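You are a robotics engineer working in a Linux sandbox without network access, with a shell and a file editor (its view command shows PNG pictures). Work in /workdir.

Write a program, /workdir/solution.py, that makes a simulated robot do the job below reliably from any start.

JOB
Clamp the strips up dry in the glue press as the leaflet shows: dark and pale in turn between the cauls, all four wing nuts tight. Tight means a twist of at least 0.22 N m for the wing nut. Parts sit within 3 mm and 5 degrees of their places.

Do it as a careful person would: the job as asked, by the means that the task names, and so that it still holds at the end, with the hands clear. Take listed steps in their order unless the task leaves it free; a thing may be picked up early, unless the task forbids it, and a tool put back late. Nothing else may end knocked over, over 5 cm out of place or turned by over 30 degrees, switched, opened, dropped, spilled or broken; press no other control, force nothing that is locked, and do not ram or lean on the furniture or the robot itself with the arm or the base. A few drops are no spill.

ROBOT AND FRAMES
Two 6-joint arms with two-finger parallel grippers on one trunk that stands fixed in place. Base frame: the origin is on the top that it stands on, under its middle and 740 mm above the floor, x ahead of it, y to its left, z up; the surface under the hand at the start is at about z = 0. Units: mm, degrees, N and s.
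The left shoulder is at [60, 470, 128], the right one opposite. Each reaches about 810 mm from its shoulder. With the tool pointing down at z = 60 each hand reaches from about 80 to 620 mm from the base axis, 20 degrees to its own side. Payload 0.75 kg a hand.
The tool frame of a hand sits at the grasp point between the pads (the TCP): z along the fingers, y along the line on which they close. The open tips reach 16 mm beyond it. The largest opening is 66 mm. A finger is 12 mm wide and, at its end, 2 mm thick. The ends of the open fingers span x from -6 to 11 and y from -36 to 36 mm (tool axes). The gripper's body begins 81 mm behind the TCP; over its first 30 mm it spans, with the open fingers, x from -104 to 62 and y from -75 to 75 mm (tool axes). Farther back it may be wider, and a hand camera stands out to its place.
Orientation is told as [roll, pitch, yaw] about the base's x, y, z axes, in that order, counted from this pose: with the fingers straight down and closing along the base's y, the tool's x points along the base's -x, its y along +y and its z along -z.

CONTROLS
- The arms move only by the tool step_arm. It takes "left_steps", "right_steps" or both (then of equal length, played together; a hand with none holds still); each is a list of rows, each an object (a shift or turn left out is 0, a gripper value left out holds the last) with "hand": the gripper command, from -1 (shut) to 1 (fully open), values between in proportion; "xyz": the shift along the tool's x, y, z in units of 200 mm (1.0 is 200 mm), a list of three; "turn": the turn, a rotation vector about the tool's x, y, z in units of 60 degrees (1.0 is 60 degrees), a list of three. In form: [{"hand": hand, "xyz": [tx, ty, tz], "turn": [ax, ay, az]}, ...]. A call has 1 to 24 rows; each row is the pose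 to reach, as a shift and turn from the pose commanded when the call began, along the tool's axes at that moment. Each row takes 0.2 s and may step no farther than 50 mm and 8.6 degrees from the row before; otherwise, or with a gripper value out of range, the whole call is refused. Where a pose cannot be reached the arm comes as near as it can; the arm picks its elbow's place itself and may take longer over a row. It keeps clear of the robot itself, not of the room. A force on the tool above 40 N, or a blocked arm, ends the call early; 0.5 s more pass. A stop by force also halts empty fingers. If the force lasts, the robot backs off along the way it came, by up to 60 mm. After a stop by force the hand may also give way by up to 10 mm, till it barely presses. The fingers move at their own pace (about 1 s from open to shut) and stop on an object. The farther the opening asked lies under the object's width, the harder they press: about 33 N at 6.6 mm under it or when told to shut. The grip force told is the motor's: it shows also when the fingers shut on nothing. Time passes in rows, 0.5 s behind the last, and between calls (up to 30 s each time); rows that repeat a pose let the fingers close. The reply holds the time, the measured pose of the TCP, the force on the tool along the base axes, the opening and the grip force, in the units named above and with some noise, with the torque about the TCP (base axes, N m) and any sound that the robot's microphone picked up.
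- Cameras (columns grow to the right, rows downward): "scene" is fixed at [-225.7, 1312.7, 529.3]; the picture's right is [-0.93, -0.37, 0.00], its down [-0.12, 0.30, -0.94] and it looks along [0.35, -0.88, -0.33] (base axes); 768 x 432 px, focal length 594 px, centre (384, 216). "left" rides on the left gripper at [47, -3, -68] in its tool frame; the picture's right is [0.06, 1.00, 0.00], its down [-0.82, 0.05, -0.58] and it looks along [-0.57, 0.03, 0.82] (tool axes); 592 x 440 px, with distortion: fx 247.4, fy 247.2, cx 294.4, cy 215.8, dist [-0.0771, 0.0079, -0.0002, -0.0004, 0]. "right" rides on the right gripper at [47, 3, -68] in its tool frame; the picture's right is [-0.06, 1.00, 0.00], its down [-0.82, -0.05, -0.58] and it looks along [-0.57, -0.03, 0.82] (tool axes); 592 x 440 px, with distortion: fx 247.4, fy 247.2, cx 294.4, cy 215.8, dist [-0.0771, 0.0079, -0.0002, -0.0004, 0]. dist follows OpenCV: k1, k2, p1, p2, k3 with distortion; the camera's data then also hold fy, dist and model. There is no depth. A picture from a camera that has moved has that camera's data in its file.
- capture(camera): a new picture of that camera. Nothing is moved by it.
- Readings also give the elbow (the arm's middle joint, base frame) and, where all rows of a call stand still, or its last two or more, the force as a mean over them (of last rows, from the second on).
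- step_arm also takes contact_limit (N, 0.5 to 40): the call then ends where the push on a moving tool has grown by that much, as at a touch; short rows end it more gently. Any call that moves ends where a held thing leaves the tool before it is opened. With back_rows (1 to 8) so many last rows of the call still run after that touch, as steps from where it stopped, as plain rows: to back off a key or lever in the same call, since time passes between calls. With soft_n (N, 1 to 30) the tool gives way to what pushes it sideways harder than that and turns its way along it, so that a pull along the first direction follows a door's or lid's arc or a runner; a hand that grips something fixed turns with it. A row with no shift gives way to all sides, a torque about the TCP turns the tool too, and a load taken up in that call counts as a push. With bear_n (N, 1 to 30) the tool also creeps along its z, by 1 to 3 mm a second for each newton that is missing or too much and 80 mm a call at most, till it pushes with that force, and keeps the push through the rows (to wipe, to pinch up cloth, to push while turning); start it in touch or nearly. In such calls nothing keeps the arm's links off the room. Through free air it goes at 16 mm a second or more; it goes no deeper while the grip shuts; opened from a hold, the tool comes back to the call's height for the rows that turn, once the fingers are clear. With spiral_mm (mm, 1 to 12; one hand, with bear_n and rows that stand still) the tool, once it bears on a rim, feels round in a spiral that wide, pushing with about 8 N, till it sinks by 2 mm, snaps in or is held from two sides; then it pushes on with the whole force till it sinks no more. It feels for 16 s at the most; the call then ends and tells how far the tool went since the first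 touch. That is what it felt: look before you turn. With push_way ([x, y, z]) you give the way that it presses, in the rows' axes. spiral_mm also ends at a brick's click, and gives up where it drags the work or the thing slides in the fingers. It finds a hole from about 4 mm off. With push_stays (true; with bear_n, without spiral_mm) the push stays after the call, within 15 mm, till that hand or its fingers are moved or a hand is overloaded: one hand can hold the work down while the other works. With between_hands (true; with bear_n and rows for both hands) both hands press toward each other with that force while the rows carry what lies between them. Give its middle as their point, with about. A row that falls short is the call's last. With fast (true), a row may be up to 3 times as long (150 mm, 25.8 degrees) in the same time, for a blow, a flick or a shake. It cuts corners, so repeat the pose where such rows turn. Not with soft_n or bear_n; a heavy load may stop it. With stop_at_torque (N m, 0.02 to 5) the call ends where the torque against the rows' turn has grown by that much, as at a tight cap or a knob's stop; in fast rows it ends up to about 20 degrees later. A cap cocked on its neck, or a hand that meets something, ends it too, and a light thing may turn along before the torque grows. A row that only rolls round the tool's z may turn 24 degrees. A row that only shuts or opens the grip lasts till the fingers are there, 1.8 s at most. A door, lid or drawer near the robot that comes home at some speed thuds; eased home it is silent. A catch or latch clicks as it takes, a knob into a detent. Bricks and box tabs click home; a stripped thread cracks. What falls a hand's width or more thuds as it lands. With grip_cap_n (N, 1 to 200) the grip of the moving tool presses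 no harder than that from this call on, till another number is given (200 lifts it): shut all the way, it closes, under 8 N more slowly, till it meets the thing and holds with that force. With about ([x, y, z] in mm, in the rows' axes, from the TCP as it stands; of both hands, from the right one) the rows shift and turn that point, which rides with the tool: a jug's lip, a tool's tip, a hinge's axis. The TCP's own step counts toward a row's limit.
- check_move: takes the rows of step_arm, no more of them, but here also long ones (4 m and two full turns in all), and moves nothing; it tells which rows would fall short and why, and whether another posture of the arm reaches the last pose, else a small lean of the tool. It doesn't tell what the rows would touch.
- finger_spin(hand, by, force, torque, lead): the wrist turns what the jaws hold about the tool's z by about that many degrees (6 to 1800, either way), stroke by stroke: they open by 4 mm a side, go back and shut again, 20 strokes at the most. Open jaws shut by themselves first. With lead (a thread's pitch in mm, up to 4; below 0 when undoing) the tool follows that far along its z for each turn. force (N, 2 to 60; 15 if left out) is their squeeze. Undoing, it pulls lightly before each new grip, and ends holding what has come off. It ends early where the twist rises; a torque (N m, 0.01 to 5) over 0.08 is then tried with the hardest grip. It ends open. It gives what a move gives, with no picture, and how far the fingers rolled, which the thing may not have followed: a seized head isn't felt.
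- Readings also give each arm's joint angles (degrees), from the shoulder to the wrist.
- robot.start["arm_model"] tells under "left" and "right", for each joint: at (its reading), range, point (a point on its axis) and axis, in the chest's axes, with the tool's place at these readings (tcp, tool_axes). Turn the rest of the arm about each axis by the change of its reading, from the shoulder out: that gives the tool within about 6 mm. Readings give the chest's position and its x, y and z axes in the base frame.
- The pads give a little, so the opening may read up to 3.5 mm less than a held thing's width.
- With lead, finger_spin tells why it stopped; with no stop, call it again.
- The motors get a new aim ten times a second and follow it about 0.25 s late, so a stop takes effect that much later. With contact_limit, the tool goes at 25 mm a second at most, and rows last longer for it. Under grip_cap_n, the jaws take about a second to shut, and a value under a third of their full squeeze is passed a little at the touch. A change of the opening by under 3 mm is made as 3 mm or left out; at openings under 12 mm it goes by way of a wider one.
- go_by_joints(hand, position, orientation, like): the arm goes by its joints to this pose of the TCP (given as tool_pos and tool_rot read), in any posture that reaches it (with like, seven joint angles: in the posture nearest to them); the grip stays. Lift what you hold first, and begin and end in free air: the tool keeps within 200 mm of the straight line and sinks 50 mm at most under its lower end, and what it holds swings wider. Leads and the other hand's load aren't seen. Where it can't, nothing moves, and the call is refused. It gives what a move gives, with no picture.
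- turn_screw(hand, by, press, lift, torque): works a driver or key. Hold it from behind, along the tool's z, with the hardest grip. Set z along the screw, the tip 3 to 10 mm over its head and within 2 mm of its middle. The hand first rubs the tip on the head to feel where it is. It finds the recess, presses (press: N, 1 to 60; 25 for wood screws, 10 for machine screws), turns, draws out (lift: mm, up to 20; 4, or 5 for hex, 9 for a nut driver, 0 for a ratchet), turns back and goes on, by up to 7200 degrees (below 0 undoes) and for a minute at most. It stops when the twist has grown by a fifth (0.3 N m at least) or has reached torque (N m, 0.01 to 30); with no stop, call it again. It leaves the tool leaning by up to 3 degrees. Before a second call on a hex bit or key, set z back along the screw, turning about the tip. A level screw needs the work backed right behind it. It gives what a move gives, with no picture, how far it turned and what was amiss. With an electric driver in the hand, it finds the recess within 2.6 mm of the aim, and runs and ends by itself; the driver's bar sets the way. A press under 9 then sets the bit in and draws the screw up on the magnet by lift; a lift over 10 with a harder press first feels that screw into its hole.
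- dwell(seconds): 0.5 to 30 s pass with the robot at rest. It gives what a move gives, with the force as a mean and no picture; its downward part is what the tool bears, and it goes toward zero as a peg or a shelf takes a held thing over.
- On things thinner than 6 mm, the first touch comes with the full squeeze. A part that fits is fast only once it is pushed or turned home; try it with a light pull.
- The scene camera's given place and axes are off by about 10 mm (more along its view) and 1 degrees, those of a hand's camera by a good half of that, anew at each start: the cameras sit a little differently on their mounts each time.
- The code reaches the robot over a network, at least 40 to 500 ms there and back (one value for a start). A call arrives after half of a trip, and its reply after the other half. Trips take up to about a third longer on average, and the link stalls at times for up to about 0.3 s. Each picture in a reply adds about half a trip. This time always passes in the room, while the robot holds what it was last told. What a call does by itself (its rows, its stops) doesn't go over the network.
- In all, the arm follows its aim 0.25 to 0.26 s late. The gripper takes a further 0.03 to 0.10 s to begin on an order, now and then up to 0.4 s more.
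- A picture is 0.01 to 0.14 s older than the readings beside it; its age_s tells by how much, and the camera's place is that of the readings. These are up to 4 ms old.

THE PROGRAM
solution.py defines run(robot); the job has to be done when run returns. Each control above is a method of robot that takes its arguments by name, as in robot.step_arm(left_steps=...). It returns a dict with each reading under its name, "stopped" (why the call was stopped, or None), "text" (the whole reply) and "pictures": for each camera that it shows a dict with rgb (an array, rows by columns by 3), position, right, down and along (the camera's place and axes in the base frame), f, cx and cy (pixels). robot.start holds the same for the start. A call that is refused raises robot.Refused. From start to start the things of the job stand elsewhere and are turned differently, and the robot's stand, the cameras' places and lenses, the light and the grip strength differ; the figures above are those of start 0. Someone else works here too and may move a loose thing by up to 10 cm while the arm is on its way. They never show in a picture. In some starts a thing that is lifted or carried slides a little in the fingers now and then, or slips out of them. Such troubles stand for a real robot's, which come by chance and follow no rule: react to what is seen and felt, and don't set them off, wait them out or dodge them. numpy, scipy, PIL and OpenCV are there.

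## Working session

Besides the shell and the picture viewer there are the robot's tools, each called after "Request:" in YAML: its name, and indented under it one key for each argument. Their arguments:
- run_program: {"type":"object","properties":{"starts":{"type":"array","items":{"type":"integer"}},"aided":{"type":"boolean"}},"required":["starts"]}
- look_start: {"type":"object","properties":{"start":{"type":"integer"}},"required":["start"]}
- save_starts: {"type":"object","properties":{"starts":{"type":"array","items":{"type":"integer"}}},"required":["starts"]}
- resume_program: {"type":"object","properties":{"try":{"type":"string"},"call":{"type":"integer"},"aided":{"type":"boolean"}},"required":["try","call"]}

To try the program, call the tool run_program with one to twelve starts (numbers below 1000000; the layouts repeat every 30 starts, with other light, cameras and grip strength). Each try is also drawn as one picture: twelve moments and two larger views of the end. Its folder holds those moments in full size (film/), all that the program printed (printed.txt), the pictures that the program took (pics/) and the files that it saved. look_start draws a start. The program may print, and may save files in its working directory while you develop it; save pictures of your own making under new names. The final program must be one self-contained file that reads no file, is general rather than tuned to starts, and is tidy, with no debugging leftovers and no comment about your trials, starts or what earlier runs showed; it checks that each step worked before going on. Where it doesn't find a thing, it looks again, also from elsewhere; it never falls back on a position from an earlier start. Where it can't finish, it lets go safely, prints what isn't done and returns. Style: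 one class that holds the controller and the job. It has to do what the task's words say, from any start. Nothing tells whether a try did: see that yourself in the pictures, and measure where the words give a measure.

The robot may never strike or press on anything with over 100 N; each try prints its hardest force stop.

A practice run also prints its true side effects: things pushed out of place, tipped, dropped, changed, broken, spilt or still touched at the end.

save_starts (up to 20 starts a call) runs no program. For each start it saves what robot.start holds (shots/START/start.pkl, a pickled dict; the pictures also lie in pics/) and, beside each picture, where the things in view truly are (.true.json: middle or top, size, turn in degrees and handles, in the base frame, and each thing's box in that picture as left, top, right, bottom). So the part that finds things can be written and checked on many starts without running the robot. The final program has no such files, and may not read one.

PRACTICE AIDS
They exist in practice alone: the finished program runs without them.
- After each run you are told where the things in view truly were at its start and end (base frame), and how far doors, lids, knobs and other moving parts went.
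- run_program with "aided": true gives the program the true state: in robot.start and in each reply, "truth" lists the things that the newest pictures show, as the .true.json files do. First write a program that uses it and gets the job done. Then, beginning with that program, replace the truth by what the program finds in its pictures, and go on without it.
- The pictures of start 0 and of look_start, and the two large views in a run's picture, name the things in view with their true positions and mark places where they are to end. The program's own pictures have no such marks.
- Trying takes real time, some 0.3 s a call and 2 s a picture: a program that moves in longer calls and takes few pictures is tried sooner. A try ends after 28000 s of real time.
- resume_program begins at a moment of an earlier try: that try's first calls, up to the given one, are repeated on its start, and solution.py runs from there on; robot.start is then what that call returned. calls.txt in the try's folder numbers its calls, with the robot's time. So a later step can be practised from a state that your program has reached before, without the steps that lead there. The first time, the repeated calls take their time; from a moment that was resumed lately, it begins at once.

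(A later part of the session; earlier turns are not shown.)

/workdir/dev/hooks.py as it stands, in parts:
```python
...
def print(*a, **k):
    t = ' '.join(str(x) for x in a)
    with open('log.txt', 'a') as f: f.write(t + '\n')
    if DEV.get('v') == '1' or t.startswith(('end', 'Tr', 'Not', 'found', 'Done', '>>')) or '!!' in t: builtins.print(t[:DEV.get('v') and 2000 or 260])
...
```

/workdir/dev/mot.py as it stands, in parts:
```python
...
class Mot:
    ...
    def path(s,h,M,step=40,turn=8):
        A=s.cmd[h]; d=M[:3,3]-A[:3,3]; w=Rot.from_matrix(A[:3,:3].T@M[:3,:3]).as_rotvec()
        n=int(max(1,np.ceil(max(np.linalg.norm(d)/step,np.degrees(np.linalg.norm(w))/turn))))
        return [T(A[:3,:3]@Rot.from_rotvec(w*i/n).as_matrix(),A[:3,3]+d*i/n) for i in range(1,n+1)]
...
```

View /workdir/v/m.png

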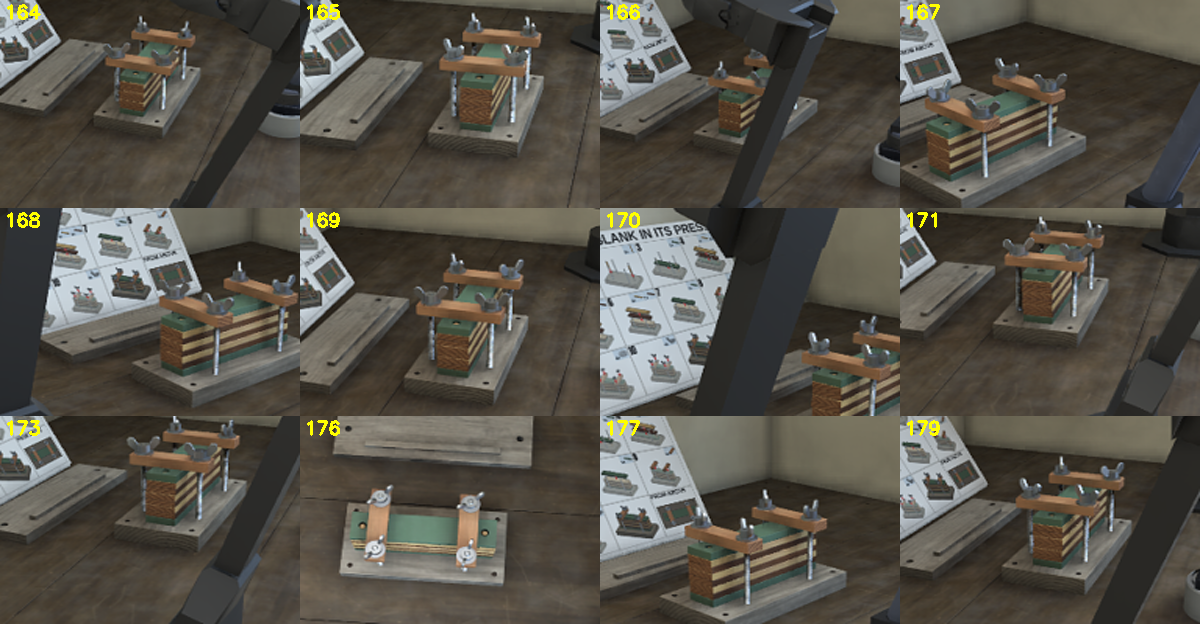

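View /workdir/runs/073_start166/film.png

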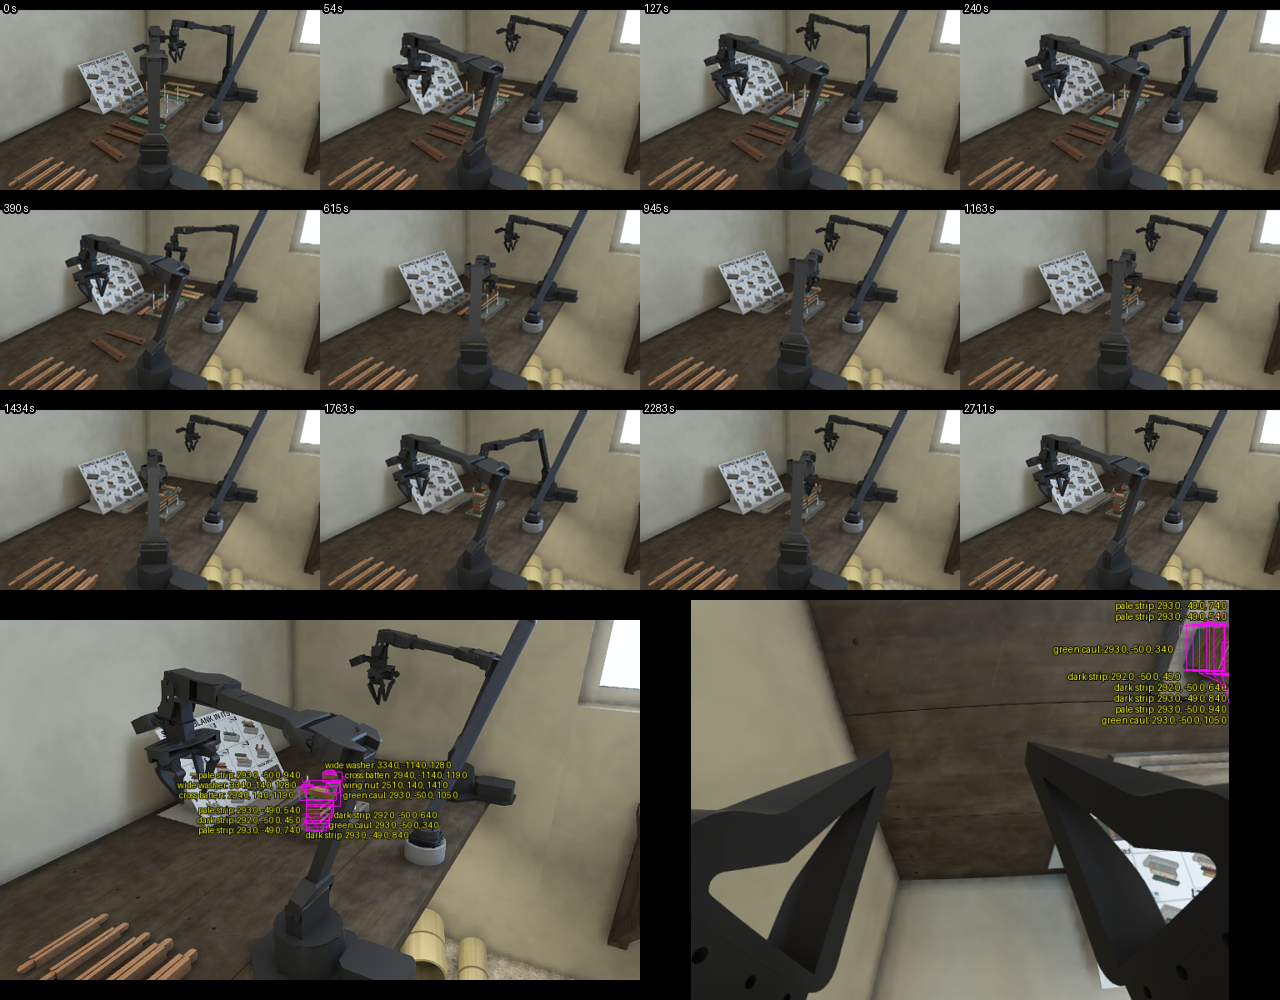

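```bash
cd /workdir; ls runs/073_start171 runs/073_start171/film; python3 - <<'E'
for r in ('166','169','171'):
    L=[l.split() for l in open(f'/workdir/runs/073_start{r}/calls.txt') if l[0].isdigit()]
    caps=[int(l[0]) for l in L if 'capture' in l]
    print(r,len(L),'calls',len(caps),'pictures; pictures per 100 calls:',[sum(k<=c<k+100 for c in caps) for k in range(0,len(L),100)])
E
python3 - <<'E'
import glob,cv2,numpy as np,os
I=[]
for r in ('166','170','171'):
    F=sorted(glob.glob(f'/workdir/runs/073_start{r}/pics/*.png'),key=lambda x:int(os.path.basename(x).split('_')[0]))
    for f in F[-4:]:
        im=cv2.resize(cv2.imread(f),None,fx=.75,fy=.75,interpolation=cv2.INTER_AREA);cv2.putText(im,r+' '+os.path.basename(f)[:-4],(5,20),0,.6,(0,255,255),2);I.append(im)
cv2.imwrite('/workdir/v/n.png',np.vstack([np.hstack(I[i:i+4]) for i in range(0,12,4)]))
E
```

```text
runs/073_start171:
calls.txt
film
film.png
pics
printed.txt
solution.py

runs/073_start171/film:
00_0s.png
01_53s.png
02_118s.png
03_206s.png
04_328s.png
05_511s.png
06_784s.png
07_1018s.png
08_1258s.png
09_1471s.png
10_1809s.png
11_2209s.png
166 1443 calls 263 pictures; pictures per 100 calls: [39, 29, 26, 27, 28, 19, 17, 19, 20, 15, 4, 5, 7, 5, 3]
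169 1046 calls 236 pictures; pictures per 100 calls: [39, 26, 23, 25, 28, 25, 18, 21, 16, 12, 3]
171 1052 calls 250 pictures; pictures per 100 calls: [39, 27, 26, 24, 30, 25, 19, 20, 19, 16, 5]
```

View /workdir/v/n.png

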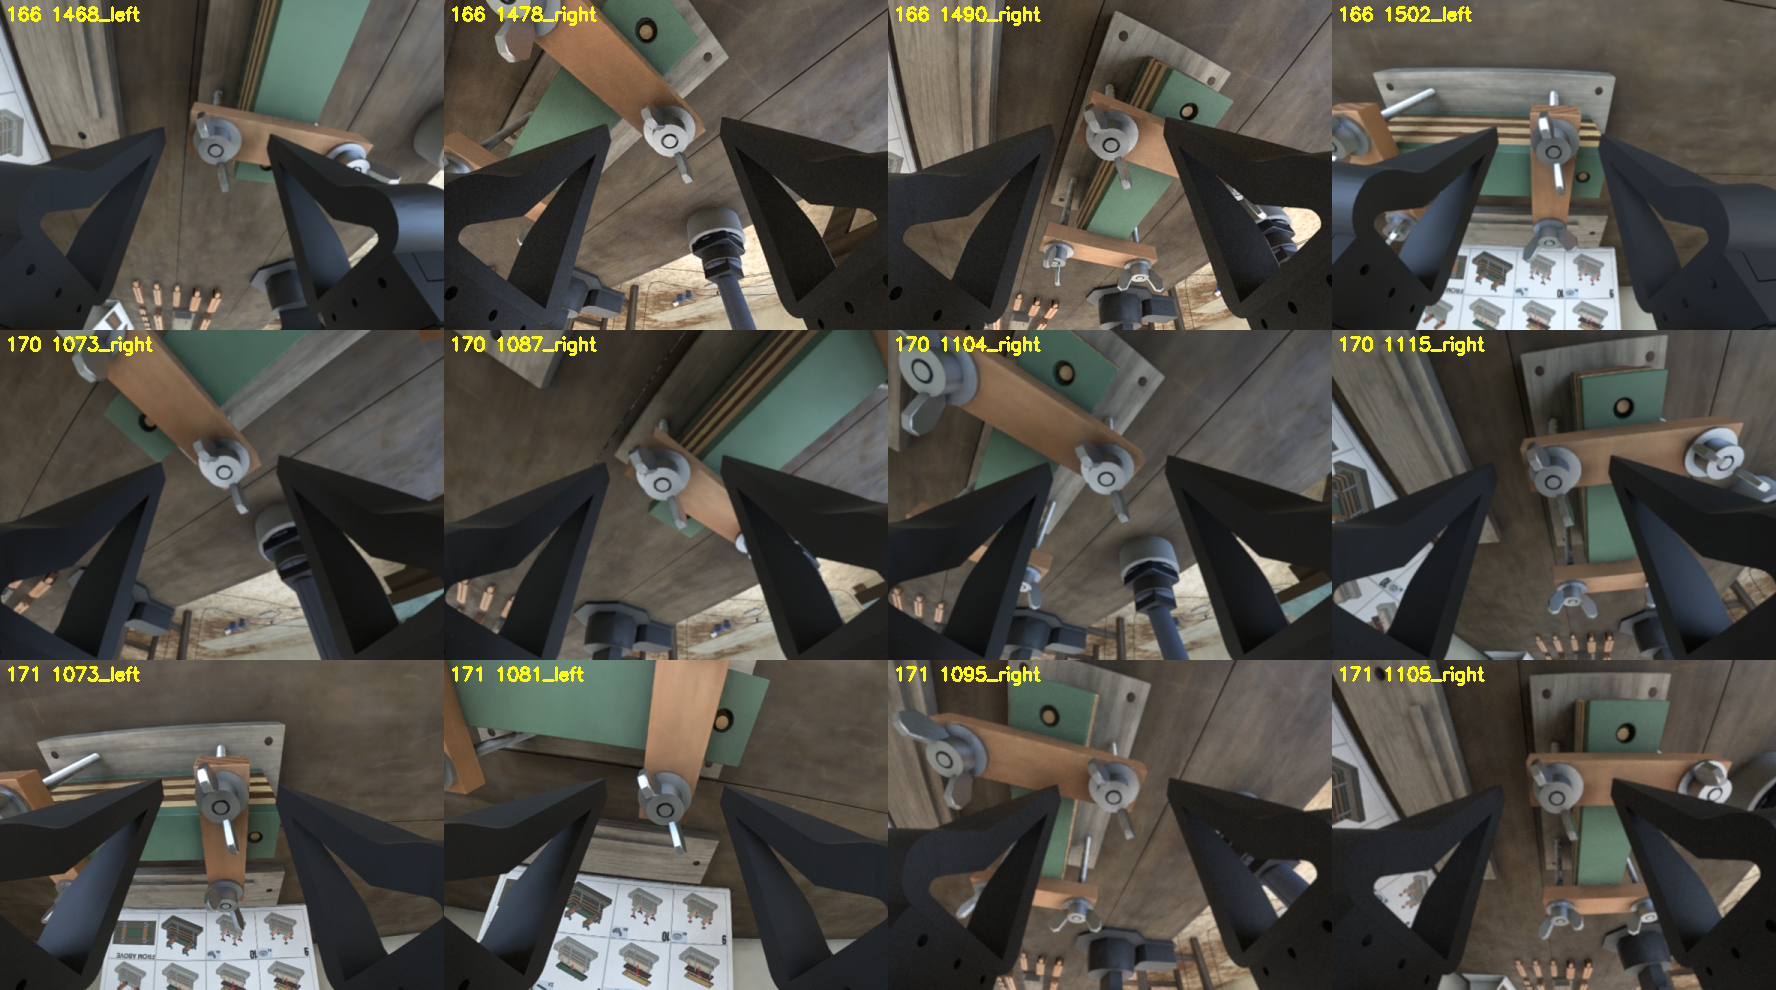

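```bash
cd /workdir; python3 - <<'E'
import glob,os,cv2,numpy as np
for r in ('166','169'):
    L=[l.split() for l in open(f'/workdir/runs/073_start{r}/calls.txt') if l[0].isdigit()]
    caps=[int(l[0]) for l in L if 'capture' in l]+[len(L)]
    F=sorted((x for x in glob.glob(f'/workdir/runs/073_start{r}/pics/*.png') if not os.path.basename(x).startswith('000')),key=lambda x:int(os.path.basename(x).split('_')[0]))
    n=30 if r=='166' else 14
    print(r,[(os.path.basename(f).split('_')[1][0],b-a) for f,a,b in list(zip(F,caps,caps[1:]))[-n:]])
    if r=='166':
        I=[]
        for f in F[-24:]:
            im=cv2.resize(cv2.imread(f),None,fx=.5,fy=.5,interpolation=cv2.INTER_AREA);cv2.putText(im,os.path.basename(f)[:-4],(5,20),0,.6,(0,255,255),2);I.append(im)
        cv2.imwrite('/workdir/v/n.png',np.vstack([np.hstack(I[i:i+4]) for i in range(0,24,4)]))
E
```

```text
166 [('r', 7), ('r', 6), ('r', 7), ('r', 7), ('r', 9), ('l', 36), ('l', 15), ('r', 22), ('r', 14), ('l', 35), ('l', 9), ('r', 12), ('r', 10), ('l', 38), ('l', 13), ('r', 11), ('r', 13), ('l', 35), ('l', 12), ('r', 15), ('r', 11), ('l', 37), ('l', 11), ('r', 15), ('r', 12), ('l', 27), ('l', 10), ('r', 11), ('r', 12), ('l', 11)]
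169 [('r', 6), ('r', 5), ('r', 6), ('r', 6), ('r', 6), ('r', 7), ('r', 6), ('r', 7), ('l', 13), ('l', 25), ('r', 10), ('r', 16), ('l', 12), ('l', 12)]
```

View /workdir/v/n.png

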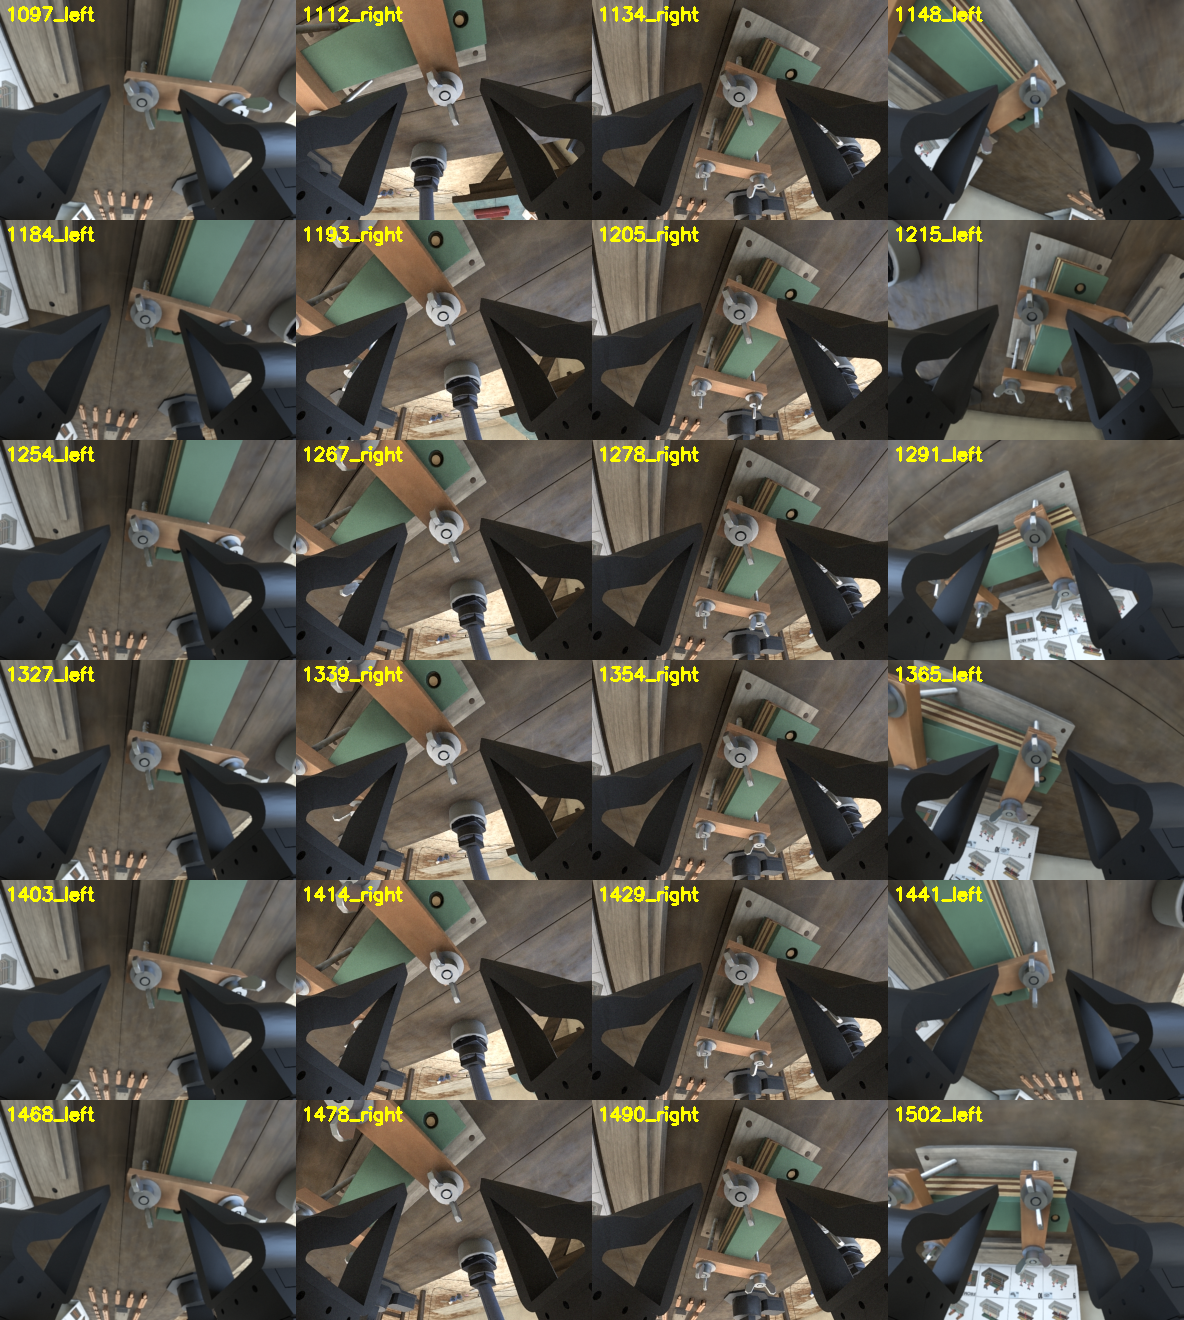

